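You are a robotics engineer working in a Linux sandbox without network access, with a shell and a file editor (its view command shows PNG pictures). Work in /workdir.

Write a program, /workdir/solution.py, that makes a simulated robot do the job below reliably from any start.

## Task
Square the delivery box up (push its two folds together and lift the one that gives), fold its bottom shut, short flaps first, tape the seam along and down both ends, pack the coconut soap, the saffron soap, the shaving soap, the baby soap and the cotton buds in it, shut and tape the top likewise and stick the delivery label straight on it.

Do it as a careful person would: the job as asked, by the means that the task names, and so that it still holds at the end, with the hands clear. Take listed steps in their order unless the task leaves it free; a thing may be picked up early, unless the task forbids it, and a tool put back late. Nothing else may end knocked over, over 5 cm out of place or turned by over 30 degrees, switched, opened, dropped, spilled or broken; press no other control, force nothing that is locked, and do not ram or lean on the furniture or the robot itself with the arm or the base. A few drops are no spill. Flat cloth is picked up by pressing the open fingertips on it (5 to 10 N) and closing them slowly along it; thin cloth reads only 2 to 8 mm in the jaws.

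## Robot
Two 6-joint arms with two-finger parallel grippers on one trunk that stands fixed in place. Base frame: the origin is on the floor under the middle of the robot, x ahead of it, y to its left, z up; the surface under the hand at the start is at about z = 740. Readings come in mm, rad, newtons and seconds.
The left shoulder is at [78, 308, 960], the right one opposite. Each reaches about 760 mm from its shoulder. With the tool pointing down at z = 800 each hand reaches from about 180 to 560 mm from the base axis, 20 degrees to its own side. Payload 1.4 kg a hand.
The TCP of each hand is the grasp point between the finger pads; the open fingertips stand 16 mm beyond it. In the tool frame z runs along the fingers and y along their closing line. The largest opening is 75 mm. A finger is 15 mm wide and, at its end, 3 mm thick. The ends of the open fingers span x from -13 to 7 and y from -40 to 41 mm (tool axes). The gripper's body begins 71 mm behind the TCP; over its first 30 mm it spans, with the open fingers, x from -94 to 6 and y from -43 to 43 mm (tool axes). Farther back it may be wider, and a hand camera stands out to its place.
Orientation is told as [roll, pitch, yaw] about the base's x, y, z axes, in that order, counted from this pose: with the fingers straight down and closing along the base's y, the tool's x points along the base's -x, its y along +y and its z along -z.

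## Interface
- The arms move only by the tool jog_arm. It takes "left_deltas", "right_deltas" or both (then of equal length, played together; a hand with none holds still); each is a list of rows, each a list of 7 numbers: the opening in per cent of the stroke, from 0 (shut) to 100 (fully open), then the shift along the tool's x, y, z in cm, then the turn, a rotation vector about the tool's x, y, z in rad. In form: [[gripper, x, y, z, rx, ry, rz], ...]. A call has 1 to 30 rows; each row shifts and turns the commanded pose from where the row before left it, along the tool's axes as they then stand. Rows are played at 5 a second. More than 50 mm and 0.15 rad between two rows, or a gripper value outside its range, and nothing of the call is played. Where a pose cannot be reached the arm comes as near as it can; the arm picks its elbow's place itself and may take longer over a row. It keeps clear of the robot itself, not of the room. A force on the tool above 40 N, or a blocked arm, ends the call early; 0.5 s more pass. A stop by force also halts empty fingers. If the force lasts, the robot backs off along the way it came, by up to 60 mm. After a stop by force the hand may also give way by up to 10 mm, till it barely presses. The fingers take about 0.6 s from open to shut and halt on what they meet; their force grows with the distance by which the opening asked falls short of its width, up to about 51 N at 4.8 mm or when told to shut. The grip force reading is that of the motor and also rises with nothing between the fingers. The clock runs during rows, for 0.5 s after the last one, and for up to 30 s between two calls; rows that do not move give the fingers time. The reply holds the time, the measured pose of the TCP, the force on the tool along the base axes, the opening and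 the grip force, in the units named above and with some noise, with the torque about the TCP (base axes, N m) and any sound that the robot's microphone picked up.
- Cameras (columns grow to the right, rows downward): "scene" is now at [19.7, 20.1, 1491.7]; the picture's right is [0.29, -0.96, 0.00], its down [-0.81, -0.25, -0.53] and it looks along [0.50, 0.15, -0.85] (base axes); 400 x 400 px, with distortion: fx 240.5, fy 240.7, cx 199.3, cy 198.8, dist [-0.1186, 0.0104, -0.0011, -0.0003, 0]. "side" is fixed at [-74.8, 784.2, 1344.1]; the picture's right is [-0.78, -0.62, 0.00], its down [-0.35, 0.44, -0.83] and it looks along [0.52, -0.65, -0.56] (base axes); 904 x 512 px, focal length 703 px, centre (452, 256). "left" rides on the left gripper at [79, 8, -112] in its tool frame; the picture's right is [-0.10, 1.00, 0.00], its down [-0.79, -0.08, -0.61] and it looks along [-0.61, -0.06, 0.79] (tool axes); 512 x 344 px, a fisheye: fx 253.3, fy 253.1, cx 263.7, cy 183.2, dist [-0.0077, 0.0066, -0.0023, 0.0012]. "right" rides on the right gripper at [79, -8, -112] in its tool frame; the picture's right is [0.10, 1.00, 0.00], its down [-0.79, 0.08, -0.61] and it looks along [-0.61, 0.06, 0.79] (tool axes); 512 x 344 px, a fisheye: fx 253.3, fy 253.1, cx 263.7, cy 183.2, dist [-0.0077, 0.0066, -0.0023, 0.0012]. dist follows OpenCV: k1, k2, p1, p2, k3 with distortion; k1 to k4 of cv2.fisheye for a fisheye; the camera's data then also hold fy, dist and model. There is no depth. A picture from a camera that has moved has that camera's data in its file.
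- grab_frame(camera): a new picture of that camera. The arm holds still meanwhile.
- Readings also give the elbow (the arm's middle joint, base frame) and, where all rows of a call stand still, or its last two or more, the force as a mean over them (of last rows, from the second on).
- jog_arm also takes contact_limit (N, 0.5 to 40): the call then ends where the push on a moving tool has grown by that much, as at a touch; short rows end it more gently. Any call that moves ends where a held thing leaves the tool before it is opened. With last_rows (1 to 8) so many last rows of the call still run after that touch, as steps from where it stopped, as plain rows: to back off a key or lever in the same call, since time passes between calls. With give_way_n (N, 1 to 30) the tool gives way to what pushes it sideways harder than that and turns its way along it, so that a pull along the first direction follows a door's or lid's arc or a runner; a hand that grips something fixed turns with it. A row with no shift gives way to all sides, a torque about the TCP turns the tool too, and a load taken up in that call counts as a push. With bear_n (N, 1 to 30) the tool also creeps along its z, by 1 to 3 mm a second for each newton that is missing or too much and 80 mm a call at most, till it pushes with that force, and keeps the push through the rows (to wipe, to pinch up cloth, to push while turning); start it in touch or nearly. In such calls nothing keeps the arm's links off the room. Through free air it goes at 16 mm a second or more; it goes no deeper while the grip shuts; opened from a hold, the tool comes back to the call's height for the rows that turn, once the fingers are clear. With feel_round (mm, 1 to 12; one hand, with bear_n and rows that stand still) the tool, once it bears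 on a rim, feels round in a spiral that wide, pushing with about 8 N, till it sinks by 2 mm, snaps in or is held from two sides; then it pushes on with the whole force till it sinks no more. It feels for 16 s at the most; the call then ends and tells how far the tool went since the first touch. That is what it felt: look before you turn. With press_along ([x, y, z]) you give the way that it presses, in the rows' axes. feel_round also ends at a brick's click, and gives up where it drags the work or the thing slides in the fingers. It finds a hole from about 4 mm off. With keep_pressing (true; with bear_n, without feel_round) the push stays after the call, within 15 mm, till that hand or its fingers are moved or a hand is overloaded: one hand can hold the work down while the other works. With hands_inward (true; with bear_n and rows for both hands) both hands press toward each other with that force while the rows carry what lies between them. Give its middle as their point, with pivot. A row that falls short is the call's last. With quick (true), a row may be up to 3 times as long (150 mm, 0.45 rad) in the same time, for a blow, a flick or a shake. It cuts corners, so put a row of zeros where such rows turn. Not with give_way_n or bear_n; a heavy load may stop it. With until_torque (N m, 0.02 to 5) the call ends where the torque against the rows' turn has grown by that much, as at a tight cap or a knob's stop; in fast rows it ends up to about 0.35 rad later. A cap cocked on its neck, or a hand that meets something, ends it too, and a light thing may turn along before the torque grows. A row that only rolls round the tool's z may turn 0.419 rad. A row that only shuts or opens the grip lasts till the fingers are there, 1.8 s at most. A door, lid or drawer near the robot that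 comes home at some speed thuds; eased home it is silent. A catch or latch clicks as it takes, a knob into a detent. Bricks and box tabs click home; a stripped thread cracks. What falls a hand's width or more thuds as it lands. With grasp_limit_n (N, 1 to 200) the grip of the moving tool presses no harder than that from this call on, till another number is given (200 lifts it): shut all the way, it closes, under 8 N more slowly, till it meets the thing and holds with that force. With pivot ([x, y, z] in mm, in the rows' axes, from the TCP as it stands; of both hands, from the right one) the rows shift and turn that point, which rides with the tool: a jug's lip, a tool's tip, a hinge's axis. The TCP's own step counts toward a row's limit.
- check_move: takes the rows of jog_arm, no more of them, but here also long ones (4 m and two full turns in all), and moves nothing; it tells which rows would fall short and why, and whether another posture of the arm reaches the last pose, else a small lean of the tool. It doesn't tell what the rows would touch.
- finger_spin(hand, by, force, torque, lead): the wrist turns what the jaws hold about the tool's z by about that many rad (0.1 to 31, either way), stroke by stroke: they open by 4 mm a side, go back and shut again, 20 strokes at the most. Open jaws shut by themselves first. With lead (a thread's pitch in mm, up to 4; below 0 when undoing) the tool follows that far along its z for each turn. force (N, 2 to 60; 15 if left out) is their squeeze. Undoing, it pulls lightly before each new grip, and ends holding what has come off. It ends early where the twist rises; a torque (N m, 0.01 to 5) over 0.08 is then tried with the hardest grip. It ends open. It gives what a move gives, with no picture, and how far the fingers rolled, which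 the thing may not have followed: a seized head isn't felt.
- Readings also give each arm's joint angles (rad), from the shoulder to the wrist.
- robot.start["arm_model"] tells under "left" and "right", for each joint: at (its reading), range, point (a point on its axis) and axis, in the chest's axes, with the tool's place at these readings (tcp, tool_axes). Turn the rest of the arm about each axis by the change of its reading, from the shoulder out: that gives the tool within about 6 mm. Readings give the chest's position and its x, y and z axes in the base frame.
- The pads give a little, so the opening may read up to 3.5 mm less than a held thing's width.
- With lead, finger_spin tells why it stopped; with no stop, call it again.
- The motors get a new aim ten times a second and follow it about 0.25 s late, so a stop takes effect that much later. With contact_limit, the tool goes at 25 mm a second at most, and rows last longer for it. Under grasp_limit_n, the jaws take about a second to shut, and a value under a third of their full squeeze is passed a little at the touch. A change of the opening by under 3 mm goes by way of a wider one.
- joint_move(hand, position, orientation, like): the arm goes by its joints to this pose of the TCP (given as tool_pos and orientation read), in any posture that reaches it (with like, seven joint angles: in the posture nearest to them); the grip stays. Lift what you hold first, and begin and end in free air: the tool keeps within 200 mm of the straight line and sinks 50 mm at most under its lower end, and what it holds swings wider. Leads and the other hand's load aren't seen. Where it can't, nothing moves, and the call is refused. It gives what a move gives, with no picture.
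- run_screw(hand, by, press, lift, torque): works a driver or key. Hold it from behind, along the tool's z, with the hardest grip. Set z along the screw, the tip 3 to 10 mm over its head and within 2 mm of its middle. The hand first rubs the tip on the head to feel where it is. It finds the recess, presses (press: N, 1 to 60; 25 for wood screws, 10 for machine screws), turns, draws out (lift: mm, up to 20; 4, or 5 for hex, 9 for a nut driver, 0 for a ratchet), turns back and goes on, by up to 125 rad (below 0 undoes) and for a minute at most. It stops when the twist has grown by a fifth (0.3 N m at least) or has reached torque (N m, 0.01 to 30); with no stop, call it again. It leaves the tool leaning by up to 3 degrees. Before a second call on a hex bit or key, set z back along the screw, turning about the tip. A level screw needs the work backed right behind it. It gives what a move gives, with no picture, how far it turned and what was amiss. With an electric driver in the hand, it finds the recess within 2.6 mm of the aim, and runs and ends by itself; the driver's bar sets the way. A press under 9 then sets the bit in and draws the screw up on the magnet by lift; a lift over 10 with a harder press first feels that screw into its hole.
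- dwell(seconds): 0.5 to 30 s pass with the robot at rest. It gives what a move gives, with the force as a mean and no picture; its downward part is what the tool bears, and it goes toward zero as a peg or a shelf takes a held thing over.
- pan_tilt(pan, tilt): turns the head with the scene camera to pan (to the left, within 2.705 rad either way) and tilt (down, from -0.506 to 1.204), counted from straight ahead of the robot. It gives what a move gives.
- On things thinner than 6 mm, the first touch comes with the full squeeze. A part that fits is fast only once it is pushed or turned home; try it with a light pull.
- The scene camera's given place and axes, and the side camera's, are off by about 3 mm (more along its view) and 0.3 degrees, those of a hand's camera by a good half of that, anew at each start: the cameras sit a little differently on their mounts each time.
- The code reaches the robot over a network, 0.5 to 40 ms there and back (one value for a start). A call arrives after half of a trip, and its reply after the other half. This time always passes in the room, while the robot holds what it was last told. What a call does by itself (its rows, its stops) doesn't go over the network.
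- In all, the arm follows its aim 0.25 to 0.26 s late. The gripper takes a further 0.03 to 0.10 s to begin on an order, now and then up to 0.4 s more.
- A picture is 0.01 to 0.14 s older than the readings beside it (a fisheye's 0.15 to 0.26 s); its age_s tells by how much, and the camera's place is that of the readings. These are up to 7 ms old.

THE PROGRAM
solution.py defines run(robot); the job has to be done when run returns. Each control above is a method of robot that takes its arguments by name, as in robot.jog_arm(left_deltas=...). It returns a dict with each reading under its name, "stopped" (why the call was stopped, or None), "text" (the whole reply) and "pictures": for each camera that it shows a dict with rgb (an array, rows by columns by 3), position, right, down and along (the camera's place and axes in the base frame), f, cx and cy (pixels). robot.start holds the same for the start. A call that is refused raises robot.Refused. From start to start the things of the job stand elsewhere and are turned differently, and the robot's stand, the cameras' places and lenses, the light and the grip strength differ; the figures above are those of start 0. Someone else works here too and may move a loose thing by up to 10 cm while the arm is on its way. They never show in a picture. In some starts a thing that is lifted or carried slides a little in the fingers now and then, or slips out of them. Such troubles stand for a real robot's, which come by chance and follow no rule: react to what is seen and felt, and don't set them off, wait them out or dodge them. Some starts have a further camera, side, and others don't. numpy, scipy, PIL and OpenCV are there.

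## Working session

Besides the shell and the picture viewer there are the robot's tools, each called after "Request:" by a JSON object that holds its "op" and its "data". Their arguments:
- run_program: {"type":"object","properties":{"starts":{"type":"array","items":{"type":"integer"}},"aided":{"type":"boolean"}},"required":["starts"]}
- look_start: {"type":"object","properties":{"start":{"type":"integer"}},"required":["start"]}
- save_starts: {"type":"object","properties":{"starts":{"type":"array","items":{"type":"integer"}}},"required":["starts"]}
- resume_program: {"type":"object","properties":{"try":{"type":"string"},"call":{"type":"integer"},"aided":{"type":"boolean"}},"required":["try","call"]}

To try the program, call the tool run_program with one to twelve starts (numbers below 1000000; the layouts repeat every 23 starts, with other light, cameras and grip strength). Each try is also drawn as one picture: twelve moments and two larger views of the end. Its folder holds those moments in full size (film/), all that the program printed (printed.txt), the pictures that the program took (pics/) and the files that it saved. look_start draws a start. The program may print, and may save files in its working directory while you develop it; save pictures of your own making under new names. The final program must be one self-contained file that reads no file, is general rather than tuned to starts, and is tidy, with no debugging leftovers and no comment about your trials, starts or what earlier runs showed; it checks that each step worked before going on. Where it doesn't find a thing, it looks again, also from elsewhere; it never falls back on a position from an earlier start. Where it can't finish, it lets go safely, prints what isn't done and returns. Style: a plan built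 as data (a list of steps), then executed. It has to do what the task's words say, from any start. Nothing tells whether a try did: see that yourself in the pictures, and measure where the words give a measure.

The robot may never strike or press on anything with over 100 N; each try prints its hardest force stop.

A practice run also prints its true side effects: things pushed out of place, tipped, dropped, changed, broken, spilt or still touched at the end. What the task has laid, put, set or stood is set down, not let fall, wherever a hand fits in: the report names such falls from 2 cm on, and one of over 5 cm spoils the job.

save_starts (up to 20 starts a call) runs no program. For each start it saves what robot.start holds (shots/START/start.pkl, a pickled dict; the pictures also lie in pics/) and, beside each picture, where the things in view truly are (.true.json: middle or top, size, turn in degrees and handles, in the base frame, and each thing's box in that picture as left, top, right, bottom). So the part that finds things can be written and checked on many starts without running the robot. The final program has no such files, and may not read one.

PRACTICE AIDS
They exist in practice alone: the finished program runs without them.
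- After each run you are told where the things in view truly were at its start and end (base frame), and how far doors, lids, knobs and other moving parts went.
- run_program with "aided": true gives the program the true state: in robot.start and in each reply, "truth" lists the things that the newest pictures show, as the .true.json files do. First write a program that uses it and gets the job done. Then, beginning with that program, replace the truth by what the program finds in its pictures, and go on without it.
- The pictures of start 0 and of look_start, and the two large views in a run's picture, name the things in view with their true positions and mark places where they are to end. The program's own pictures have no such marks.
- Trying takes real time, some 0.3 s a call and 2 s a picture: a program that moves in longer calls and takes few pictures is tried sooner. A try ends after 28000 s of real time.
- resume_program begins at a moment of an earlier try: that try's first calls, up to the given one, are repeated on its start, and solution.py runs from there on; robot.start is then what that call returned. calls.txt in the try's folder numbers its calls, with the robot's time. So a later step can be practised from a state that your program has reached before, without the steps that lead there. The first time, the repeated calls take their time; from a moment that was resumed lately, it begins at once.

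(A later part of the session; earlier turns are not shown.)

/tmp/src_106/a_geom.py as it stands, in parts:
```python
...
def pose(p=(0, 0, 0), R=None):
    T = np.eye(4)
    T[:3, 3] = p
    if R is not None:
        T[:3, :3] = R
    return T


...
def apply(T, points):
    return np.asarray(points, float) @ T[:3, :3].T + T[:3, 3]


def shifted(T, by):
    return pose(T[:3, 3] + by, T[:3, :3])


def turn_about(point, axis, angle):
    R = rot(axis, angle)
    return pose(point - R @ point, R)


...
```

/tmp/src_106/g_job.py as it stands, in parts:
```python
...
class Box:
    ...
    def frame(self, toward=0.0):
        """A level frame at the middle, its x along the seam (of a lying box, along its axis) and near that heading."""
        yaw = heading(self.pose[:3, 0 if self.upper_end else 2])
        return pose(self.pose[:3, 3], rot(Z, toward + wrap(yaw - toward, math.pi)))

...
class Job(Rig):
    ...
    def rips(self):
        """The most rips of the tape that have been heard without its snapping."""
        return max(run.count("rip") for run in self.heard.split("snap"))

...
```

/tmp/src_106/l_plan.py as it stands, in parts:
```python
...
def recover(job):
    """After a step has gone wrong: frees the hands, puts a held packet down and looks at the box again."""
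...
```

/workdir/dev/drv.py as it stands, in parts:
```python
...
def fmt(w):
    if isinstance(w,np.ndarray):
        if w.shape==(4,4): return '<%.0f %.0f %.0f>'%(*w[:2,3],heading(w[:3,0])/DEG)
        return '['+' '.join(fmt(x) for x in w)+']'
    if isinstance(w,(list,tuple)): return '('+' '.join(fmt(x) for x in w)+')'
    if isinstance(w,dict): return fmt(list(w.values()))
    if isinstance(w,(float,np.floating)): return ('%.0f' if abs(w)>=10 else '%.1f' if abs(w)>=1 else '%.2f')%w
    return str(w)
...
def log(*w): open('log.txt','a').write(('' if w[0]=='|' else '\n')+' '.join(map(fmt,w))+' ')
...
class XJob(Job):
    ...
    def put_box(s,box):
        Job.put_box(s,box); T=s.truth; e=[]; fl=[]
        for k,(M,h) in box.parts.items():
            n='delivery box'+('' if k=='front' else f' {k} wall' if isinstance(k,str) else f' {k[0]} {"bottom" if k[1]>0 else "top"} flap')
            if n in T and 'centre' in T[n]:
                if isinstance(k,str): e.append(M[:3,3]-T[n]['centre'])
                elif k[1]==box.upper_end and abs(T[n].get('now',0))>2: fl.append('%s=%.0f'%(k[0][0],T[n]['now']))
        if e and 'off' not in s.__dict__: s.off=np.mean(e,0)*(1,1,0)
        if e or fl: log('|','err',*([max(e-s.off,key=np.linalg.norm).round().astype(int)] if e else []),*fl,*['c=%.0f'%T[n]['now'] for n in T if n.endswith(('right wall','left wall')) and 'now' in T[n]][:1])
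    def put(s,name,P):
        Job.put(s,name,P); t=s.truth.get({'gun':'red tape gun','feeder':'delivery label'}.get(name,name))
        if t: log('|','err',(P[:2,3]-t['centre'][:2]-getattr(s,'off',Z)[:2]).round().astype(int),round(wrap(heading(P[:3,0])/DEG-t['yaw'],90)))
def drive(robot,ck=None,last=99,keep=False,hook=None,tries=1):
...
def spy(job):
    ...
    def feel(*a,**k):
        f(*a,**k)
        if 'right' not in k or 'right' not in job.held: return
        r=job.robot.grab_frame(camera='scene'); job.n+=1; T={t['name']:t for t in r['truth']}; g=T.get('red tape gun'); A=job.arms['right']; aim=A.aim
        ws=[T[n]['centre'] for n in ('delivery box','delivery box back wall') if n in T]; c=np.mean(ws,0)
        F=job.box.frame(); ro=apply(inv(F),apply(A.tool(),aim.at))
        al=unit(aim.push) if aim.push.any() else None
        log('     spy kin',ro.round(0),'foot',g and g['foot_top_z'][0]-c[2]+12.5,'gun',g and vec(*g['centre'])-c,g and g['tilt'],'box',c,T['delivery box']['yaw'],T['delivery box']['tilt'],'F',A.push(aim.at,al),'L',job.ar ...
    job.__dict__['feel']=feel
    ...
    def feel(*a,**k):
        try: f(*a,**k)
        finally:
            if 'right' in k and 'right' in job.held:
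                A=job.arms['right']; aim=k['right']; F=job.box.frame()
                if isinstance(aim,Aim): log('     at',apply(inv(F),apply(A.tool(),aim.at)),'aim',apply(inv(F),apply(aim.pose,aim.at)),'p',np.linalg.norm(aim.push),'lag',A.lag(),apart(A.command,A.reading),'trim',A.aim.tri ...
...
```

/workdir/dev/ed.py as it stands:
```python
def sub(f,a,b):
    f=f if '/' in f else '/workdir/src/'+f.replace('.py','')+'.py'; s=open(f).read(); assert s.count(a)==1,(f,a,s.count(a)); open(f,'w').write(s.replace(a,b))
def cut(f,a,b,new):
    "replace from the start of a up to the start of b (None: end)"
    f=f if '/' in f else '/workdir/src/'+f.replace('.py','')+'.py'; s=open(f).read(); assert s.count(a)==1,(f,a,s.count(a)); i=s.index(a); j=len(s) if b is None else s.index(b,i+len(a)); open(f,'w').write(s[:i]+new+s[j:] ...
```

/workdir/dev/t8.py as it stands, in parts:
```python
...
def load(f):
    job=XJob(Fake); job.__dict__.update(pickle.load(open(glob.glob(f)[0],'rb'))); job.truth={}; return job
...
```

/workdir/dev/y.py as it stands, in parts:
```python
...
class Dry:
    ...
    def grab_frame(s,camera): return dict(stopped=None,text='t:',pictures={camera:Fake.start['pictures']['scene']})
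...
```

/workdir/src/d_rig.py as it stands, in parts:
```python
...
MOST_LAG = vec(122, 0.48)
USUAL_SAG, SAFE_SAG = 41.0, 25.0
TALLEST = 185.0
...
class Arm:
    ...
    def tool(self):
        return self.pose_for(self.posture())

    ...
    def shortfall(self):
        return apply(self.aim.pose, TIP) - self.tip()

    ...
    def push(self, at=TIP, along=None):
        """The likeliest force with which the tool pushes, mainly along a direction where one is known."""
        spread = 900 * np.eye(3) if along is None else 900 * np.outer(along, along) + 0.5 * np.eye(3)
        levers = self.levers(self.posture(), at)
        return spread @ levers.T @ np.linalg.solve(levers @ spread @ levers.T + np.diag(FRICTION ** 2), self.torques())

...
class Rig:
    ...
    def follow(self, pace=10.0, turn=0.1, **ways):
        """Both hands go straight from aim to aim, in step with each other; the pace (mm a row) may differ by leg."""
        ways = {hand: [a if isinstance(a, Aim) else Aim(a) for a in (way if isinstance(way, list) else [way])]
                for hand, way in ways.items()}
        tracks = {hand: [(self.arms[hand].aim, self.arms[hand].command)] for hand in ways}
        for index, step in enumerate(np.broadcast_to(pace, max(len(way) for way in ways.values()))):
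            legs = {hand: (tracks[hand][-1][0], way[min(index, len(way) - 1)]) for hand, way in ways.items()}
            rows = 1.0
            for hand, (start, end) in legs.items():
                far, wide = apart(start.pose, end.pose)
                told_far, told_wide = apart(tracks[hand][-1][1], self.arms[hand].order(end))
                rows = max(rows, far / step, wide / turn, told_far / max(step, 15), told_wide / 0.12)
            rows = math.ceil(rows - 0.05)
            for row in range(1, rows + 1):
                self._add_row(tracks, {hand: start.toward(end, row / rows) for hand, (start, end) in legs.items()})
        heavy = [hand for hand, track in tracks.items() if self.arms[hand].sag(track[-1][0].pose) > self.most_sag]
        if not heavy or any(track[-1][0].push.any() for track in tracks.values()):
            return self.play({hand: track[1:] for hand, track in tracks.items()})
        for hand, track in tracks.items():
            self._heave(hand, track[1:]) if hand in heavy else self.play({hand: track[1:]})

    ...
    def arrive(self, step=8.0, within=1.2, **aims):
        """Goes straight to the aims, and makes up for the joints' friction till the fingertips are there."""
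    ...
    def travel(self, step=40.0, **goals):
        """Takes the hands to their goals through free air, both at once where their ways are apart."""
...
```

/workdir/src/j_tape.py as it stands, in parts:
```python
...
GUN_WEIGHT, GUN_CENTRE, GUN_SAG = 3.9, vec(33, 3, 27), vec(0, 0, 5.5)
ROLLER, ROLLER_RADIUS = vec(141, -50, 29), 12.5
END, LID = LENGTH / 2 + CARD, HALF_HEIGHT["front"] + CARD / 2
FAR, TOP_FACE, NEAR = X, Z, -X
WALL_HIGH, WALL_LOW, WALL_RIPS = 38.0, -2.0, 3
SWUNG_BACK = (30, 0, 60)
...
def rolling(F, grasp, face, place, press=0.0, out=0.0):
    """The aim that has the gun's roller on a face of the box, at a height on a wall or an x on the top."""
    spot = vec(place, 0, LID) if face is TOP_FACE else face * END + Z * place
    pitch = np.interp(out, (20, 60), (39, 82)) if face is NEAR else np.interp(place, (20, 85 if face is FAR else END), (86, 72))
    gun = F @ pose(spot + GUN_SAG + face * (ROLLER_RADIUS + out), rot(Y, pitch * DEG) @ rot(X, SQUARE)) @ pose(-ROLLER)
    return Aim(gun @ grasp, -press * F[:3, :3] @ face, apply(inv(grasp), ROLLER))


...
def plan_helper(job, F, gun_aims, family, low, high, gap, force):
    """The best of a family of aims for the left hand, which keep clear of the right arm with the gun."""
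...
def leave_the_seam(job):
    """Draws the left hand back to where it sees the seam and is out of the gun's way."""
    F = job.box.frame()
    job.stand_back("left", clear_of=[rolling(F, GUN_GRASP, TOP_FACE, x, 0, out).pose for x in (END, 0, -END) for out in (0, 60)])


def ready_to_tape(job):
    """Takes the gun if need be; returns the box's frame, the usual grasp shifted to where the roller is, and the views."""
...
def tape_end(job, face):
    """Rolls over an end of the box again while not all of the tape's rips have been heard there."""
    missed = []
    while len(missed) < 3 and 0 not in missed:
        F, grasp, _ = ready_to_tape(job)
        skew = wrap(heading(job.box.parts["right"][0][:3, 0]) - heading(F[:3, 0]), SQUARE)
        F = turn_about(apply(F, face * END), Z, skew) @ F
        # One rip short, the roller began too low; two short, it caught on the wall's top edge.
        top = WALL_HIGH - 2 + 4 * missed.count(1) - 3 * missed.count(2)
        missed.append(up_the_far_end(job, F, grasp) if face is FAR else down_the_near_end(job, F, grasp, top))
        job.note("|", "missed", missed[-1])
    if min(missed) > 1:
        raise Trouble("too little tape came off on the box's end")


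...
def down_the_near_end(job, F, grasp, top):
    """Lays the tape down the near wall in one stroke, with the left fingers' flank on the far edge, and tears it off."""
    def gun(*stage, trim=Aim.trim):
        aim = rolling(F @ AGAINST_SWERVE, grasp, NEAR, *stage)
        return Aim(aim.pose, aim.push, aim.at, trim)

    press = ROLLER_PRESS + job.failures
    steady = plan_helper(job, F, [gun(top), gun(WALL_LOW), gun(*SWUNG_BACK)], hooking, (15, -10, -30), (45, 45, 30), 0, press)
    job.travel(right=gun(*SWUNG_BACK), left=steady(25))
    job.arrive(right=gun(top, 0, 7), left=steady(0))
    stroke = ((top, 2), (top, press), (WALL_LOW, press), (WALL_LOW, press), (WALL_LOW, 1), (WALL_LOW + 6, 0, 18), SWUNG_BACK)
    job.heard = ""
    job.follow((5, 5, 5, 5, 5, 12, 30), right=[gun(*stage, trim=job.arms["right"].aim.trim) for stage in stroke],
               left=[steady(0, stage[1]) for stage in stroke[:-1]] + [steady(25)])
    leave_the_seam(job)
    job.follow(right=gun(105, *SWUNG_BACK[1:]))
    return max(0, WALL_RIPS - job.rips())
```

```bash
cd /workdir; cat > dev/nx.py <<'E'
from drv import *
import j_tape
def roll2(F,grasp,pitch0,place,press=0.0,out=0.0):
    spot=NEAR*END+Z*place; pitch=np.interp(out,(20,60),(pitch0,82))
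    gun=F@pose(spot+GUN_SAG+NEAR*(ROLLER_RADIUS+out),rot(Y,pitch*DEG)@rot(X,SQUARE))@pose(-ROLLER)
    return Aim(gun@grasp,-press*F[:3,:3]@NEAR,apply(inv(grasp),ROLLER))
def near(job,name,pitch=39,sw=1,helper=(33,37,3),pre=False,pace=5,keep=True,top=38,low=-2,press=5.5,spy=False):
    F,grasp,_=ready_to_tape(job)
    G=F@shifted(turn_about(NEAR*END,Z,-2*sw*DEG),-2*sw*Y); A=job.arms['right']
    def gun(*st,trim=Aim.trim):
        a=roll2(G,grasp,pitch,*st); return Aim(a.pose,a.push,a.at,trim)
    h=vec(*helper)
    steady=plan_helper(job,F,[gun(top),gun(low),gun(*SWUNG_BACK)],hooking,h-2,h+2,0,press)
    job.travel(right=gun(*SWUNG_BACK),left=steady(25))
    job.arrive(right=gun(top,0,7),left=steady(0))
    job.heard=''
    def look(tag):
        r=job.robot.grab_frame(camera='scene'); job.n+=1; T={t['name']:t for t in r['truth']}; g=T.get('red tape gun')
        c=np.mean([T[n]['centre'] for n in ('delivery box','delivery box back wall') if n in T],0)
        log('      ',tag,'kin',apply(inv(F),apply(A.tool(),A.aim.at))-GUN_SAG,'gun',g and vec(*g['centre'])-c,g and (g['yaw'],g['tilt'],g['foot_top_z'][0]-c[2]+12.5),'box',c,T['delivery box']['yaw'],'F',A.push(A.aim.at,F[:3,0]),'L',job.arms['left'].push(),-job.arms['left'].shortfall(),job.heard)
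    if pre: job.feel(right=gun(top,2),left=steady(0,2))
    tr=A.aim.trim if keep else Aim.trim
    stroke=[(top,2),(top,press),(low,press),(low,press),(low,1),(low+6,0,18),SWUNG_BACK][pre:]
    if spy:
        look('start')
        for st in ((top,press),(18,press),(low,press)):
            job.follow(pace,right=gun(*st,trim=tr),left=steady(0,press)); look(st)
            if st[0]==18: job.robot.grab_frame(camera='left'); job.n+=1
        stroke=stroke[-4:]
    job.follow([pace]*(len(stroke)-2)+[12,30],right=[gun(*s,trim=tr) for s in stroke],left=[steady(0,s[1]) for s in stroke[:-1]]+[steady(25)])
    log('RESULT',name,job.rips(),job.heard,'trim',tr)
    leave_the_seam(job); job.follow(right=gun(105,*SWUNG_BACK[1:]))
def trials(L):
    def hook(job):
        for name,kw in L:
            try: near(job,name,**kw)
            except (Trouble,job.robot.Refused) as e:
                log('RESULT',name,'FAIL',repr(e)[:150]); job.failures=1
                try: recover(job)
                except Exception as e: log('norecover',repr(e)[:100])
                job.failures=0; job.most_sag=USUAL_SAG
    return hook
E
grep -n "def recover\|def attempt" -A22 src/l_plan.py | head -80
cat > solution.py <<'E'
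import sys; sys.path.insert(0,'/workdir/dev')
for m in ('drv','nx'): sys.modules.pop(m,None)
from nx import *
old=dict(pitch=47,sw=0,pre=True,pace=3,keep=False,low=0)
L=[('B present+helper',{}),('A 092',old),('C 092 p39 sw1',{**old,'pitch':39,'sw':1}),('D present p47 sw0',dict(pitch=47,sw=0)),('spy good',dict(spy=True)),('spy bad',dict(spy=True,helper=(34,5,-28)))]
def run(robot): drive(robot,ck=('107_start43',10),last=9,hook=trials(L))
E
```

```text
220:def recover(job):
221-    """After a step has gone wrong: frees the hands, puts a held packet down and looks at the box again."""
222-    let_go(job)
223-    for hand, (name, grasp) in list(job.held.items()):
224-        if name in GOODS:
225-            put_aside(job, hand, parking_spot(job, hand, name, grasp)[1])
226-    if job.stations:
227-        see_flaps(job) if job.box.upper_end else job.see_box()
228-
229-
230:def attempt(job, step, arguments, tries=4):
231-    for job.failures in range(tries):
232-        try:
233-            if job.failures:
234-                recover(job)
235-            return step(job, *arguments)
236-        except (Trouble, job.robot.Refused) as trouble:
237-            job.note("TROUBLE", trouble)
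238-            if job.failures == tries - 1:
239-                raise
240-
241-
242-def run(robot):
243-    job = Job(robot)
244-    for index, (_, step, *arguments) in enumerate(PLAN):
245-        try:
246-            attempt(job, step, arguments)
247-        except (Trouble, robot.Refused) as trouble:
248-            print(f"Stopped because {trouble}. Not done: {'; '.join(words for words, *_ in PLAN[index:])}.")
249-            for last in (recover, put_gun_back, stand_clear):
250-                with contextlib.suppress(Trouble, robot.Refused):
251-                    last(job)
252-            return
```

Request:
{"op": "resume_program", "data": {"try": "107_start43", "call": 321, "aided": true}}

```text
start 43: the program ran to its end; ended at 765 s after 125 calls; force stops 0; side effects: order carton left is still touched; order gun is still touched; picture: runs/108_start43/film.png
truly, at the start (base frame, mm): coconut soap middle [514.0, 236.0, 766.0], turned -64.0 degrees; delivery box inside top [393.0, 61.0, 813.0], turned -90.0 degrees; saffron soap middle [394.0, 216.0, 766.0], turned -34.0 degrees; shaving soap middle [698.0, 341.0, 760.0], turned 79.0 degrees; baby soap middle [621.0, 70.0, 764.0], turned 67.0 degrees; cotton buds middle [652.0, 242.0, 762.0], turned -93.0 degrees; delivery label middle [456.0, -300.0, 815.0], turned -77.0 degrees; pink face cloth middle [481.0, -571.0, 760.0], its own corners [[416.0, -503.0, 748.0], [407.0, -630.0, 744.0], [559.0, -647.0, 745.0], [559.0, -469.0, 743.0]], 33% lying open; label feeder middle [493.0, -292.0, 777.0], turned -77.0 degrees; delivery box left bottom flap middle [355.0, 91.0, 748.0], turned to 0.0 degrees (shut 90.0, open 0.0); delivery box front bottom flap middle [351.0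, 61.0, 742.0], turned to 0.0 degrees (shut 90.0, open 0.0); delivery box left wall middle [437.0, 91.0, 748.0], turned to 2.0 degrees (shut 90.0, open 0.0); display hook middle [452.0, 392.0, 751.0], turned -87.0 degrees; teal face cloth middle [675.0, -571.0, 759.0], its own corners [[605.0, -502.0, 747.0], [596.0, -630.0, 744.0], [760.0, -640.0, 743.0], [753.0, -470.0, 743.0]], 34% lying open; delivery box left top flap middle [520.0, 91.0, 748.0], turned to 0.0 degrees (shut 90.0, open 0.0); display hook middle [452.0, 454.0, 751.0], turned -92.0 degrees
truly, at the end (base frame, mm): delivery box middle [259.0, 26.0, 850.0], turned -20.0 degrees; coconut soap middle [530.0, 325.0, 766.0], turned -75.0 degrees; delivery box inside top [275.0, 94.0, 898.0], turned -20.0 degrees; saffron soap middle [366.0, 325.0, 766.0], turned 81.0 degrees; shaving soap middle [698.0, 341.0, 760.0], turned 79.0 degrees; baby soap middle [621.0, 70.0, 764.0], turned 67.0 degrees; cotton buds middle [652.0, 242.0, 762.0], turned -93.0 degrees; delivery label middle [456.0, -300.0, 815.0], turned -77.0 degrees; delivery box right bottom flap middle [336.0, 71.0, 913.0], turned to 89.7 degrees (shut 90.0, open 0.0); delivery box right wall middle [378.0, 59.0, 874.0], turned to 89.0 degrees (shut 90.0, open 0.0); red tape gun middle [104.0, 124.0, 1067.0], turned -15.0 degrees; delivery box back bottom flap middle [288.0, 127.0, 907.0], turned to 89.6 degrees (shut 90.0, open 0.0); delivery box front bottom flap middle [261.0, 60.0, 902.0], turned to 90.0 degrees (shut 90.0, open 0.0); delivery box back wall middle [310.0, 160.0, 860.0], turned to 91.0 degrees (shut 90.0, open 0.0); delivery box left bottom flap middle [214.0, 115.0, 888.0], turned to 89.7 degrees (shut 90.0, open 0.0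); delivery box back top flap middle [327.0, 160.0, 775.0], turned to 0.2 degrees (shut 90.0, open 0.0)
truly, parts that move: delivery box left bottom flap turns from 90 (shut) to 0 (open) degrees: 0 at the start, 0 to 144.1 on the way, 89.7 at the end; delivery box front bottom flap turns from 90 (shut) to 0 (open) degrees: 0 at the start, -1.5 to 90.3 on the way, 90 at the end; delivery box left wall turns from 90 (shut) to 0 (open) degrees: 2 at the start, 2 to 135 on the way, 89 at the end; delivery box left top flap turns from 90 (shut) to 0 (open) degrees: 0 at the start, 0 to 0.4 on the way, 0.3 at the end; delivery box back bottom flap turns from 90 (shut) to 0 (open) degrees: 0 at the start, 0 to 90.3 on the way, 89.6 at the end; delivery box front top flap turns from 90 (shut) to 0 (open) degrees: 0 at the start, 0 to 2.1 on the way, 0.3 at the end; delivery box back wall turns from 90 (shut) to 0 (open) degrees: 178 at the start, 45 to 178 on the way, 91 at the end; delivery box right bottom flap turns from 90 (shut) to 0 (open) degrees: -0 at the start, -0 to 140.5 on the way, 89.7 at the end
done 446 766
```

```bash
cd /workdir; cut -c1-300 runs/108*/log.txt | grep -v "hold gun"
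```

```text
   325 box 0.80 [0 0 0 89] | err [2 1 1] f=90 b=90 l=90 c=89 
   325 helper 38 [34 36 1.2] 
RESULT B present+helper 1 heard: rip trim [0.36 0.25 0.18 -0.16 -0.05 0.01] 
   350 box 0.85 [-47 5 0 89] | err [2 0 1] f=90 b=90 l=90 c=89 
   350 helper 38 [34 36 1.2] 
RESULT A 092 1 heard: rip trim [0.00 0.00 0.00 0.00 0.00 0.00] 
   371 box 0.79 [-30 1 -2 89] | err [2 1 1] f=90 b=90 l=90 c=89 
   371 helper 38 [34 36 1.2] 
RESULT C 092 p39 sw1 1 heard: rip trim [0.00 0.00 0.00 0.00 0.00 0.00] | S 
   391 box 0.78 [-12 2 -2 89] | err [2 2 1] f=90 r=90 b=90 l=90 c=89 
   391 helper 38 [34 36 1.2] 
RESULT D present p47 sw0 1 heard: rip trim [0.03 -0.15 -0.18 -0.01 -0.01 0.01] | S 
   410 box 0.52 [-53 10 -13 89] 
RESULT spy good FAIL Trouble('the box does not look as it should') 
   417 box 0.44 [-60 10 -3 88] 
norecover Trouble('the box does not look as it should') 
   432 box 0.60 [-64 2 2 89] | err [-10 -10 38] f=90 r=90 b=90 l=90 c=89 
   432 helper 35 [35 4.1 -30] 
  ! 440 jog_arm ["right hand out of reach, approached as far as the arm can: row 8 (row 8: the arm would meet the robot's body; short by 4.0 mm and 0.035 rad)"] 
RESULT spy bad FAIL Stopped('a hand could not go all the way') 
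norecover Trouble('no free way for the right arm') 
STEP 10 call 446 t 766: end 
```

```bash
cd /workdir; sed -n 322,372p runs/108_start43/calls.txt | cut -c1-110; echo; sed -n 362,380p runs/107_start30/calls.txt | cut -c1-110; diff <(grep -A8 "^GUN_GRASP\|^def rolling" /tmp/src_086/j_tape.py) <(grep -A8 "^GUN_GRASP\|^def rolling" src/j_tape.py)
```

```text
322 583.0 s dwell
323 583.0 s grab_frame
324 583.1 s grab_frame
325 583.2 s grab_frame
326 586.9 s joint_move
327 587.8 s joint_move
328 588.6 s joint_move
329 592.9 s jog_arm
330 593.8 s joint_move
331 594.6 s joint_move
332 595.4 s joint_move
333 598.3 s jog_arm
334 599.0 s joint_move
335 599.7 s jog_arm
336 600.4 s joint_move
337 601.1 s jog_arm
338 602.0 s joint_move
339 602.8 s joint_move
340 603.6 s joint_move
341 604.4 s joint_move
342 605.2 s joint_move
343 611.1 s jog_arm
344 615.9 s jog_arm
345 616.7 s joint_move
346 617.5 s joint_move
347 618.8 s dwell
348 618.8 s grab_frame
349 618.9 s grab_frame
350 618.9 s grab_frame
351 622.9 s joint_move
352 623.7 s joint_move
353 628.2 s jog_arm
354 629.1 s joint_move
355 629.9 s joint_move
356 632.0 s jog_arm
357 632.8 s joint_move
358 633.5 s jog_arm
359 634.4 s jog_arm
360 635.3 s joint_move
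361 636.1 s joint_move
362 636.9 s joint_move
363 637.6 s joint_move
364 644.0 s jog_arm
365 649.0 s jog_arm
366 649.8 s joint_move
367 650.6 s joint_move
368 651.9 s dwell
369 651.9 s grab_frame
370 651.9 s grab_frame
371 652.0 s grab_frame
372 656.0 s joint_move

362 652.6 s grab_frame
363 652.7 s grab_frame
364 658.3 s jog_arm
365 664.1 s jog_arm
366 665.0 s joint_move
367 665.8 s joint_move
368 666.6 s joint_move
369 669.5 s jog_arm
370 670.3 s joint_move
371 671.0 s jog_arm
372 671.7 s joint_move
373 672.5 s jog_arm
374 678.7 s jog_arm
375 685.1 s jog_arm
376 685.9 s joint_move
377 686.7 s joint_move
378 688.0 s dwell
379 688.0 s grab_frame
380 688.1 s grab_frame
6,9c6,9
< WALL_HIGH, WALL_LOW = 38.0, 6.0
< SEAM_SPOTS = np.linspace(95, -94, 12)
< TAPE_PER_RIP, ROLLER_PRESS, FLAP_PRESS = 17.0, 5.5, 14.0
< FLANK = vec(7, 0, -8)
---
> WALL_HIGH, WALL_LOW, WALL_RIPS = 38.0, -2.0, 3
> SWUNG_BACK = (30, 0, 60)
> # Pressed on the near wall, the soft wrist lets the gun swerve to the left.
> AGAINST_SWERVE = shifted(turn_about(NEAR * END, Z, -2 * DEG), -2 * Y)
14,15c14,15
<     pitch = (np.interp(place, (20, 75), (86, 74)) if face is FAR else np.interp(spot[0], (-END, 15, END), (47, 86, 72))) * DEG
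<     gun = F @ pose(spot + GUN_SAG + face * (ROLLER_RADIUS + out), rot(Y, pitch) @ np.column_stack([X, Z, -Y])) @ pose(-ROLLER)
---
>     pitch = np.interp(out, (20, 60), (39, 82)) if face is NEAR else np.interp(place, (20, 85 if face is FAR else END), (86, 72))
>     gun = F @ pose(spot + GUN_SAG + face * (ROLLER_RADIUS + out), rot(Y, pitch * DEG) @ rot(X, SQUARE)) @ pose(-ROLLER)
```

View /workdir/runs/108_start43/film.png

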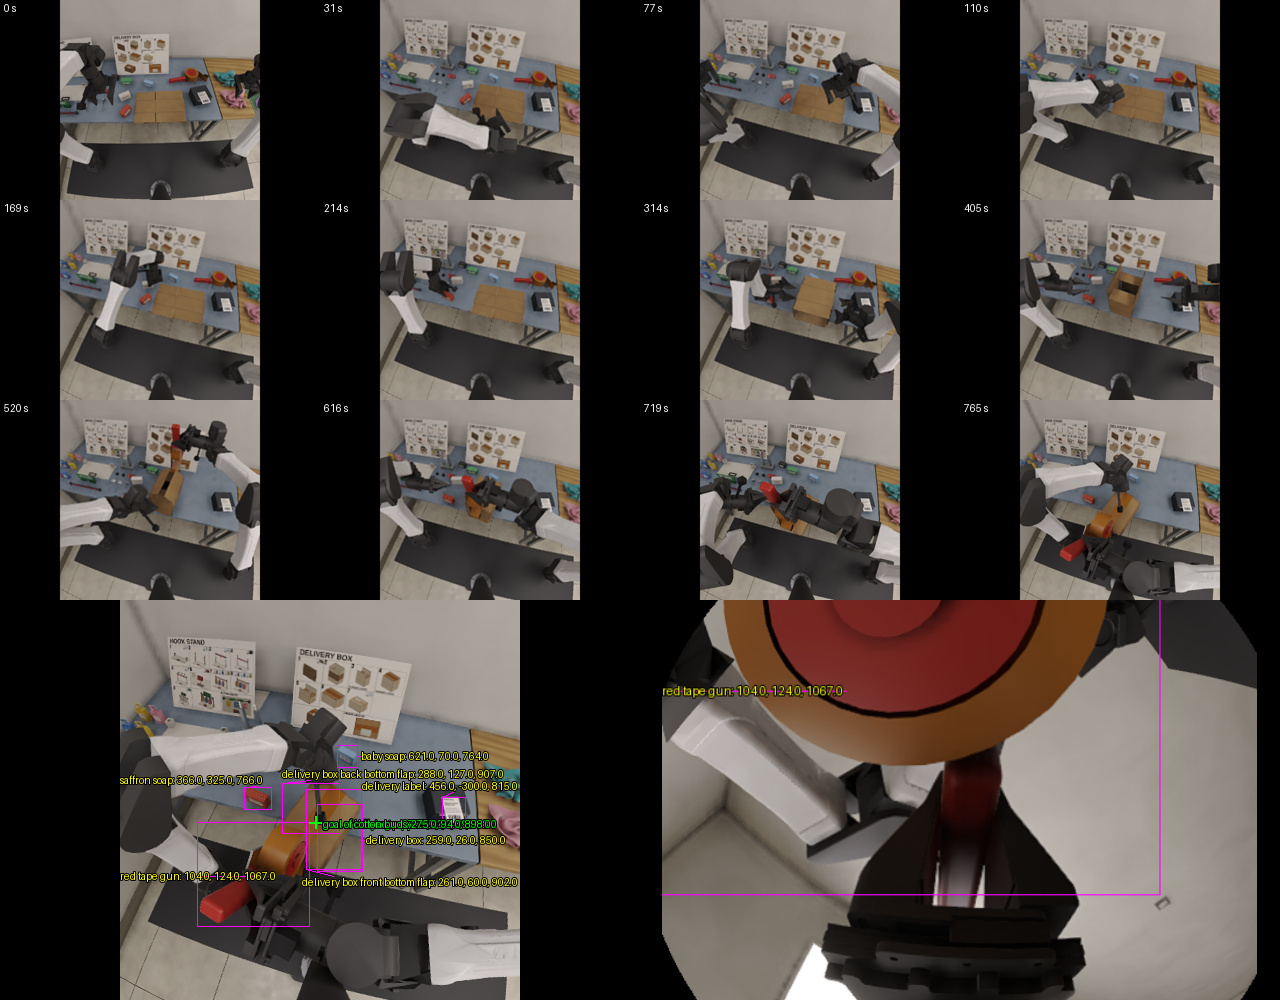

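```bash
cd /workdir; cat > /tmp/s1.py <<'E'
from drv import *
for s in (30,34,37,38,40,41,42,43):
    d=pickle.load(open(f'runs/107_start{s}/ck10.pkl','rb')); job=Job.__new__(Job); job.__dict__.update(d)
    F=job.box.frame(); A=job.arms['right']
    S=lambda *a: round(A.sag(rolling(F,GUN_GRASP,*a).pose))
    n=sum('joint_move' in l for l in open(f'runs/107_start{s}/calls.txt'))
    print(s,job.most_sag,fmt(F),'near',S(NEAR,38),S(NEAR,0),S(NEAR,*SWUNG_BACK),S(NEAR,105,0,60),'top',S(TOP_FACE,-94),S(TOP_FACE,-94,0,60),S(TOP_FACE,0),S(TOP_FACE,95),'far',S(FAR,0),S(FAR,38),'jm',n)
E
dev/py /tmp/s1.py; grep -h "blocked" runs/10[67]_start*/log.txt runs/092*/log.txt runs/086*/log.txt| grep '!' | cut -c1-200 | head -20
```

```text
30 41.0 <451 115 1> near 48 47 40 40 top 38 38 38 43 far 41 41 jm 53
34 25.0 <453 126 -1> near 48 46 40 41 top 38 38 38 42 far 40 41 jm 152
37 41.0 <443 109 -2> near 47 46 39 39 top 36 36 36 40 far 38 39 jm 128
38 41.0 <434 123 1> near 47 46 39 39 top 36 36 36 41 far 38 39 jm 106
40 41.0 <440 124 0> near 48 46 40 40 top 38 38 38 42 far 40 41 jm 210
41 41.0 <408 143 2> near 47 46 40 40 top 37 37 37 41 far 39 40 jm 53
42 41.0 <452 130 1> near 47 46 39 39 top 36 36 37 41 far 39 40 jm 41
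43 41.0 <438 79 -7> near 46 45 42 42 top 39 39 38 42 far 40 41 jm 101
  ! 1045 jog_arm stopped in row 29 (right hand): the arm was blocked 
  ! 149 jog_arm stopped in row 6 (right hand): the arm was blocked (hand on something outside); the commanded pose is now the measured one [-0.08 0.01 0.02 0.12 -0.33 -0.09] [0.09 -0.02 -0.04 -0.22 0.
  ! 171 jog_arm stopped in row 6 (right hand): the arm was blocked (hand on something outside); the commanded pose is now the measured one [-0.07 0.01 0.02 0.12 -0.32 -0.09] [0.09 -0.02 -0.04 -0.23 0.
  ! 192 jog_arm stopped in row 6 (right hand): the arm was blocked (hand on something outside); the commanded pose is now the measured one [-0.08 0.01 0.02 0.12 -0.32 -0.09] [0.08 -0.02 -0.04 -0.22 0.
  ! 214 jog_arm stopped in row 6 (right hand): the arm was blocked (hand on something outside); the commanded pose is now the measured one [-0.07 0.01 0.02 0.11 -0.33 -0.09] [0.08 -0.02 -0.03 -0.23 0.
  ! 905 jog_arm stopped in row 1 (right hand): the arm was blocked; the commanded pose is now the measured one [-0.01 -0.02 0.01 0.02 -0.00 -0.01] [0.02 -0.05 -0.05 -0.20 -0.02 -0.08] 
  ! 401 jog_arm stopped in row 13 (right hand): the arm was blocked; the commanded pose is now the measured one [0.00 -0.04 -0.06 -0.21 -0.00 -0.07] 
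  ! 421 jog_arm stopped in row 12 (right hand): the arm was blocked; the commanded pose is now the measured one [-0.00 -0.01 0.02 -0.01 0.00 -0.00] [-0.00 -0.04 -0.04 -0.23 -0.00 -0.08] 
  ! 437 jog_arm stopped in row 12 (right hand): the arm was blocked; the commanded pose is now the measured one [-0.01 0.02 -0.02 0.00 0.01 0.00] [-0.00 -0.05 -0.04 -0.23 0.00 -0.09] 
  ! 453 jog_arm stopped in row 12 (right hand): the arm was blocked; the commanded pose is now the measured one [-0.00 0.00 0.01 -0.02 0.00 -0.00] [0.01 -0.04 -0.04 -0.23 -0.01 -0.09] 
  ! 456 jog_arm stopped in row 1 (right hand): the arm was blocked; the commanded pose is now the measured one [0.00 -0.00 0.00 0.00 -0.00 0.00] [0.00 -0.03 -0.04 -0.19 -0.01 -0.07] 
  ! 557 jog_arm stopped in row 2 (right hand): the arm was blocked; the commanded pose is now the measured one [-0.01 0.01 0.01 0.11 -0.02 0.00] [-0.04 -0.04 -0.06 -0.27 -0.11 -0.22] 
  ! 583 jog_arm stopped in row 3 (right hand): the arm was blocked; the commanded pose is now the measured one [-0.02 0.02 0.02 0.12 -0.04 0.02] [-0.03 -0.04 -0.06 -0.33 -0.13 -0.24] 
  ! 610 jog_arm stopped in row 1 (right hand): the arm was blocked; the commanded pose is now the measured one [-0.03 0.02 0.04 0.14 -0.05 0.01] [-0.04 -0.03 -0.06 -0.35 -0.15 -0.27] 
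  ! 636 jog_arm stopped in row 4 (right hand): the arm was blocked; the commanded pose is now the measured one [-0.03 0.02 0.04 0.15 -0.06 0.02] [-0.04 -0.03 -0.07 -0.37 -0.15 -0.28] 
  ! 864 jog_arm stopped in row 1 (right hand): the arm was blocked; the commanded pose is now the measured one [-0.02 0.04 0.02 0.14 -0.00 -0.01] [-0.04 -0.05 -0.04 -0.28 -0.11 -0.21] 
  ! 416 jog_arm stopped in row 3 (right hand): the arm was blocked; the commanded pose is now the measured one [-0.02 0.03 0.01 0.16 -0.03 -0.00] [-0.04 -0.04 -0.08 -0.31 -0.10 -0.23] 
  ! 442 jog_arm stopped in row 3 (right hand): the arm was blocked; the commanded pose is now the measured one [-0.02 0.01 0.02 0.12 -0.05 0.00] [-0.03 -0.05 -0.07 -0.31 -0.15 -0.25] 
  ! 471 jog_arm stopped in row 1 (right hand): the arm was blocked; the commanded pose is now the measured one [-0.03 0.04 0.05 0.14 -0.04 0.01] [-0.03 -0.04 -0.07 -0.40 -0.15 -0.27] 
  ! 499 jog_arm stopped in row 4 (right hand): the arm was blocked; the commanded pose is now the measured one [-0.04 0.01 0.02 0.13 -0.09 -0.03] [-0.02 -0.04 -0.08 -0.41 -0.19 -0.31] 
```

```bash
cd /workdir; cat > /tmp/e.py <<'E'
from ed import *
f='src/d_rig.py'
sub(f,'if not heavy or any(track[-1][0].push.any() for track in tracks.values()):','if not heavy or any(aim.push.any() for track in tracks.values() for aim, _ in track):')
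sub(f,'USUAL_SAG, SAFE_SAG = 41.0, 25.0','USUAL_SAG, SAFE_SAG = 43.5, 25.0')
E
dev/py /tmp/e.py
cat > solution.py <<'E'
import sys; sys.path.insert(0,'/workdir/dev')
for m in ('drv','nx'): sys.modules.pop(m,None)
from nx import *
old=dict(pitch=47,sw=0,pre=True,pace=3,keep=False,low=0)
L=[('B present+helper',{}),('C 092 p39 sw1',{**old,'pitch':39,'sw':1}),('D present p43 sw0',dict(pitch=43,sw=0)),('bad helper',dict(helper=(34,5,-28))),('spy good',dict(spy=True))]
def run(robot): drive(robot,ck=('107_start43',10),last=9,hook=trials(L))
E
```

```text
(no output)
```

Request:
{"op": "resume_program", "data": {"try": "107_start43", "call": 321, "aided": true}}

```text
start 43: the program ran to its end; ended at 741 s after 109 calls; force stops 0; side effects: order gun is still touched; picture: runs/109_start43/film.png
truly, at the start (base frame, mm): coconut soap middle [514.0, 236.0, 766.0], turned -64.0 degrees; delivery box inside top [393.0, 61.0, 813.0], turned -90.0 degrees; saffron soap middle [394.0, 216.0, 766.0], turned -34.0 degrees; shaving soap middle [698.0, 341.0, 760.0], turned 79.0 degrees; baby soap middle [621.0, 70.0, 764.0], turned 67.0 degrees; cotton buds middle [652.0, 242.0, 762.0], turned -93.0 degrees; delivery label middle [456.0, -300.0, 815.0], turned -77.0 degrees; pink face cloth middle [481.0, -571.0, 760.0], its own corners [[416.0, -503.0, 748.0], [407.0, -630.0, 744.0], [559.0, -647.0, 745.0], [559.0, -469.0, 743.0]], 33% lying open; label feeder middle [493.0, -292.0, 777.0], turned -77.0 degrees; delivery box left bottom flap middle [355.0, 91.0, 748.0], turned to 0.0 degrees (shut 90.0, open 0.0); delivery box front bottom flap middle [351.0, 61.0, 742.0], turned to 0.0 degrees (shut 90.0, open 0.0); delivery box left wall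 middle [437.0, 91.0, 748.0], turned to 2.0 degrees (shut 90.0, open 0.0); display hook middle [452.0, 392.0, 751.0], turned -87.0 degrees; teal face cloth middle [675.0, -571.0, 759.0], its own corners [[605.0, -502.0, 747.0], [596.0, -630.0, 744.0], [760.0, -640.0, 743.0], [753.0, -470.0, 743.0]], 34% lying open; delivery box left top flap middle [520.0, 91.0, 748.0], turned to 0.0 degrees (shut 90.0, open 0.0); display hook middle [452.0, 454.0, 751.0], turned -92.0 degrees
truly, at the end (base frame, mm): delivery box middle [410.0, 15.0, 861.0], turned -8.0 degrees; coconut soap middle [530.0, 325.0, 766.0], turned -75.0 degrees; delivery box inside top [421.0, 86.0, 906.0], turned -8.0 degrees; saffron soap middle [366.0, 325.0, 766.0], turned 81.0 degrees; shaving soap middle [698.0, 341.0, 760.0], turned 79.0 degrees; baby soap middle [621.0, 70.0, 764.0], turned 67.0 degrees; cotton buds middle [652.0, 242.0, 762.0], turned -93.0 degrees; delivery label middle [456.0, -300.0, 815.0], turned -77.0 degrees; red tape gun middle [273.0, 109.0, 1109.0], turned -36.0 degrees; delivery box left bottom flap middle [356.0, 95.0, 908.0], turned to 89.8 degrees (shut 90.0, open 0.0); delivery box back bottom flap middle [428.0, 121.0, 912.0], turned to 90.1 degrees (shut 90.0, open 0.0); delivery box back wall middle [433.0, 157.0, 861.0], turned to 91.0 degrees (shut 90.0, open 0.0); delivery box left wall middle [321.0, 100.0, 861.0], turned to 89.0 degrees (shut 90.0, open 0.0); delivery box front bottom flap middle [415.0, 50.0, 912.0], turned to 90.2 degrees (shut 90.0, open 0.0); delivery box right bottom flap middle [487.0, 77.0, 908.0], turned to 89.8 degrees (shut 90.0, open 0.0); delivery box left top flap middle [321.0, 100.0, 779.0], turned to 0.3 degrees (shut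 90.0, open 0.0)
truly, parts that move: delivery box left bottom flap turns from 90 (shut) to 0 (open) degrees: 0 at the start, 0 to 90 on the way, 89.8 at the end; delivery box front bottom flap turns from 90 (shut) to 0 (open) degrees: 0 at the start, 0 to 90.3 on the way, 90.2 at the end; delivery box left wall turns from 90 (shut) to 0 (open) degrees: 2 at the start, 2 to 89 on the way, 89 at the end; delivery box left top flap turns from 90 (shut) to 0 (open) degrees: 0 at the start, 0 to 0.3 on the way, 0.3 at the end; delivery box back bottom flap turns from 90 (shut) to 0 (open) degrees: 90.3 at the start, 90.1 to 90.3 on the way, 90.1 at the end; delivery box back wall turns from 90 (shut) to 0 (open) degrees: 91 at the start, 91 to 91 on the way, 91 at the end; delivery box right bottom flap turns from 90 (shut) to 0 (open) degrees: 90 at the start, 89.8 to 90 on the way, 89.8 at the end; delivery box back top flap turns from 90 (shut) to 0 (open) degrees: 1.8 at the start, 0.8 to 1.8 on the way, 0.8 at the end
done 430 741
```

```bash
cd /workdir; cut -c1-300 runs/109*/log.txt | grep -v "hold gun"
```

```text
   325 box 0.80 [0 0 0 89] | err [2 1 1] f=90 r=90 b=90 l=90 c=89 
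   325 helper 38 [34 36 1.2] 
RESULT B present+helper 2 heard: rip, rip trim [0.06 0.06 -0.17 -0.06 0.02 -0.01] | S 
   345 box 0.79 [-1 1 0 89] | err [2 0 1] f=90 r=90 b=90 l=90 c=89 
   345 helper 38 [34 36 1.2] 
RESULT C 092 p39 sw1 3 heard: rip, rip, rip trim [0.00 0.00 0.00 0.00 0.00 0.00] | S 
   365 box 0.80 [-2 1 0 89] | err [2 1 1] f=90 r=90 b=90 l=90 c=89 
   365 helper 38 [34 36 1.2] 
RESULT D present p43 sw0 2 heard: rip, rip trim [0.46 0.18 0.23 -0.11 -0.09 0.01] | S 
   384 box 0.74 [-1 0 -1 89] | err [2 0 1] f=90 r=90 b=90 l=90 c=89 
   384 helper 29 [35 4.1 -30] 
  ! 387 jog_arm ['the left forearm leant on something, up to 5 N'] 
  ! 390 joint_move ['the left forearm leant on something, up to 5 N'] 
  ! 398 jog_arm ['the left forearm leant on something, up to 4 N'] 
RESULT bad helper 2 heard: rip, rip trim [0.11 0.10 0.13 -0.12 -0.02 0.02] | S 
   407 box 0.82 [-5 2 0 89] | err [2 1 1] f=90 r=90 b=90 l=90 c=89 
   407 helper 38 [34 36 1.2] 
       start kin [-123 -3.8 35] gun [-198 30 164] (-13 87 30) box [422 85 861] -7.0 F [-0.14 0.12 0.27] L [-1.1 2.2 1.6] [-1.3 0.11 -2.0]  
       (38 5.5) kin [-114 -3.8 38] gun [-194 29 165] (-13 88 32) box [422 86 862] -8.0 F [4.6 -0.64 0.20] L [-5.0 0.71 -3.5] [-1.2 -1.3 0.64] heard: rip 
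       (18 5.5) kin [-114 1.6 28] gun [-194 30 156] (-12 89 24) box [422 86 861] -8.0 F [4.9 -0.82 -0.13] L [-4.9 0.71 -3.5] [-1.3 -1.0 0.31] heard: ripheard: rip 
       (-2 5.5) kin [-113 2.6 7.7] gun [-194 31 135] (-11 89 3.5) box [422 86 861] -8.0 F [4.9 -1.1 -0.18] L [-4.9 0.71 -3.5] [-1.3 -1.0 0.31] heard: ripheard: ripheard: rip 
RESULT spy good 3 heard: ripheard: ripheard: rip trim [0.30 0.35 -0.01 -0.09 -0.04 0.00] | S 
STEP 10 call 430 t 741: end 
```

```bash
cd /workdir; cat > /tmp/e.py <<'E'
from ed import *
f='src/j_tape.py'
sub(f,'top = WALL_HIGH - 2 + 4 * missed.count(1) - 3 * missed.count(2)','top = WALL_HIGH + 3 * (missed.count(1) - missed.count(2))')
sub(f,'hooking, (15, -10, -30), (45, 45, 30), 0, press)','hooking, (15, 28, -30), (45, 46, 30), 0, press)')
sub(f,'''    stroke = ((top, 2), (top, press), (WALL_LOW, press), (WALL_LOW, press), (WALL_LOW, 1), (WALL_LOW + 6, 0, 18), SWUNG_BACK)
''','''    stroke = [(top, press)] * 4 + [(WALL_LOW - 2, press)] * 3 + [(WALL_LOW + 4, 0, 14), SWUNG_BACK]
''')
sub(f,'job.follow((5, 5, 5, 5, 5, 12, 30), right','job.follow([22] + [4.3] * 6 + [30, 30], 0.12, right')
E
dev/py /tmp/e.py
cat > solution.py <<'E'
import sys; sys.path.insert(0,'/workdir/dev')
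for m in ('drv','nx'): sys.modules.pop(m,None)
from drv import *
def hook(job):
    for top in (38,35,41):
        F,grasp,_=ready_to_tape(job); log('RESULT',top,down_the_near_end(job,F,grasp,top),job.heard,job.n)
def run(robot): drive(robot,ck=('107_start43',10),last=9,hook=hook)
E
(dev/py dev/dry.py "[2,5]" > /tmp/dry1.txt 2>&1 &) ; (dev/py dev/dry.py "[7,9]" > /tmp/dry2.txt 2>&1 &) ; (dev/py dev/dry.py "[18,16]" > /tmp/dry3.txt 2>&1 &) ; nproc
```

```text
2
```

Request:
{"op": "resume_program", "data": {"try": "107_start43", "call": 321, "aided": false}}

```text
start 43: the program ran to its end; ended at 670 s after 54 calls; force stops 0; side effects: order gun is still touched; picture: runs/110_start43/film.png
truly, at the start (base frame, mm): coconut soap middle [514.0, 236.0, 766.0], turned -64.0 degrees; delivery box inside top [393.0, 61.0, 813.0], turned -90.0 degrees; saffron soap middle [394.0, 216.0, 766.0], turned -34.0 degrees; shaving soap middle [698.0, 341.0, 760.0], turned 79.0 degrees; baby soap middle [621.0, 70.0, 764.0], turned 67.0 degrees; cotton buds middle [652.0, 242.0, 762.0], turned -93.0 degrees; delivery label middle [456.0, -300.0, 815.0], turned -77.0 degrees; pink face cloth middle [481.0, -571.0, 760.0], its own corners [[416.0, -503.0, 748.0], [407.0, -630.0, 744.0], [559.0, -647.0, 745.0], [559.0, -469.0, 743.0]], 33% lying open; label feeder middle [493.0, -292.0, 777.0], turned -77.0 degrees; delivery box left bottom flap middle [355.0, 91.0, 748.0], turned to 0.0 degrees (shut 90.0, open 0.0); delivery box front bottom flap middle [351.0, 61.0, 742.0], turned to 0.0 degrees (shut 90.0, open 0.0); delivery box left wall middle [437.0, 91.0, 748.0], turned to 2.0 degrees (shut 90.0, open 0.0); display hook middle [452.0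, 392.0, 751.0], turned -87.0 degrees; teal face cloth middle [675.0, -571.0, 759.0], its own corners [[605.0, -502.0, 747.0], [596.0, -630.0, 744.0], [760.0, -640.0, 743.0], [753.0, -470.0, 743.0]], 34% lying open; delivery box left top flap middle [520.0, 91.0, 748.0], turned to 0.0 degrees (shut 90.0, open 0.0); display hook middle [452.0, 454.0, 751.0], turned -92.0 degrees
truly, at the end (base frame, mm): delivery box middle [412.0, 11.0, 861.0], turned -6.0 degrees; coconut soap middle [530.0, 325.0, 766.0], turned -75.0 degrees; delivery box inside top [420.0, 83.0, 906.0], turned -6.0 degrees; saffron soap middle [366.0, 325.0, 766.0], turned 81.0 degrees; shaving soap middle [698.0, 341.0, 760.0], turned 79.0 degrees; baby soap middle [621.0, 70.0, 764.0], turned 67.0 degrees; cotton buds middle [652.0, 242.0, 762.0], turned -93.0 degrees; delivery label middle [456.0, -300.0, 815.0], turned -77.0 degrees; red tape gun middle [277.0, 105.0, 1110.0], turned -36.0 degrees; delivery box left bottom flap middle [356.0, 89.0, 908.0], turned to 89.9 degrees (shut 90.0, open 0.0); delivery box back bottom flap middle [426.0, 118.0, 912.0], turned to 90.3 degrees (shut 90.0, open 0.0); delivery box back wall middle [430.0, 154.0, 861.0], turned to 91.0 degrees (shut 90.0, open 0.0); delivery box left wall middle [320.0, 94.0, 861.0], turned to 89.0 degrees (shut 90.0, open 0.0); delivery box front bottom flap middle [416.0, 47.0, 912.0], turned to 90.2 degrees (shut 90.0, open 0.0); delivery box right bottom flap middle [487.0, 76.0, 908.0], turned to 89.9 degrees (shut 90.0, open 0.0); delivery box back top flap middle [430.0, 153.0, 775.0], turned to 1.0 degrees (shut 90.0, open 0.0)
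truly, parts that move: delivery box left bottom flap turns from 90 (shut) to 0 (open) degrees: 0 at the start, 0 to 90 on the way, 89.9 at the end; delivery box front bottom flap turns from 90 (shut) to 0 (open) degrees: 0 at the start, 0 to 90.3 on the way, 90.2 at the end; delivery box left wall turns from 90 (shut) to 0 (open) degrees: 2 at the start, 2 to 89 on the way, 89 at the end; delivery box left top flap turns from 90 (shut) to 0 (open) degrees: 0 at the start, 0 to 0 on the way, 0 at the end; delivery box back bottom flap turns from 90 (shut) to 0 (open) degrees: 90.3 at the start, 90.3 to 90.3 on the way, 90.3 at the end; delivery box back wall turns from 90 (shut) to 0 (open) degrees: 91 at the start, 91 to 91 on the way, 91 at the end; delivery box right bottom flap turns from 90 (shut) to 0 (open) degrees: 90 at the start, 89.9 to 90 on the way, 89.9 at the end; delivery box back top flap turns from 90 (shut) to 0 (open) degrees: 1.8 at the start, 1 to 1.8 on the way, 1 at the end
done 375 670
```

```bash
cd /workdir; cut -c1-300 runs/110*/log.txt | grep -v "hold gun"; sed -n 326,345p runs/110_start43/calls.txt | tr '\n' ';'; tail -n 5 /tmp/dry[123].txt | cut -c1-300
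```

```text
   325 box 0.80 [0 0 0 89] | err [2 1 1] f=90 b=90 l=90 c=89 
   325 helper 35 [34 33 -28] | S 
RESULT 38 0 heard: rip, rip, ripheard: snap 339 
   343 box 0.78 [-3 0 0 89] 
   343 helper 34 [34 33 -28] | S 
RESULT 35 0 heard: rip, rip, ripheard: snap 358 
   362 box 0.84 [-3 1 0 89] 
   362 helper 34 [34 33 -28] | S 
RESULT 41 0 heard: rip, rip, ripheard: snap 375 
STEP 10 call 375 t 670: end 
326 587.1 s joint_move;327 588.0 s joint_move;328 588.8 s joint_move;329 592.3 s jog_arm;330 593.2 s joint_move;331 594.0 s joint_move;332 594.8 s joint_move;333 597.7 s jog_arm;334 598.4 s joint_move;335 599.1 s jog_arm;336 605.1 s jog_arm;337 609.4 s jog_arm;338 610.2 s joint_move;339 611.0 s joint_move;340 612.3 s dwell;341 612.3 s grab_frame;342 612.3 s grab_frame;343 612.4 s grab_frame;344 616.5 s joint_move;345 617.3 s joint_move;==> /tmp/dry1.txt <==

==> /tmp/dry2.txt <==

==> /tmp/dry3.txt <==
18 ok calls 604 pics 161 t 1200 cpu 130 {'heave': 28}
16 FAILED step 7: Trouble('the right hand cannot reach [ 616.   78. 1088.]') tape_end:307 up_the_far_end:319 roll_along:253 follow:227 order:114
```

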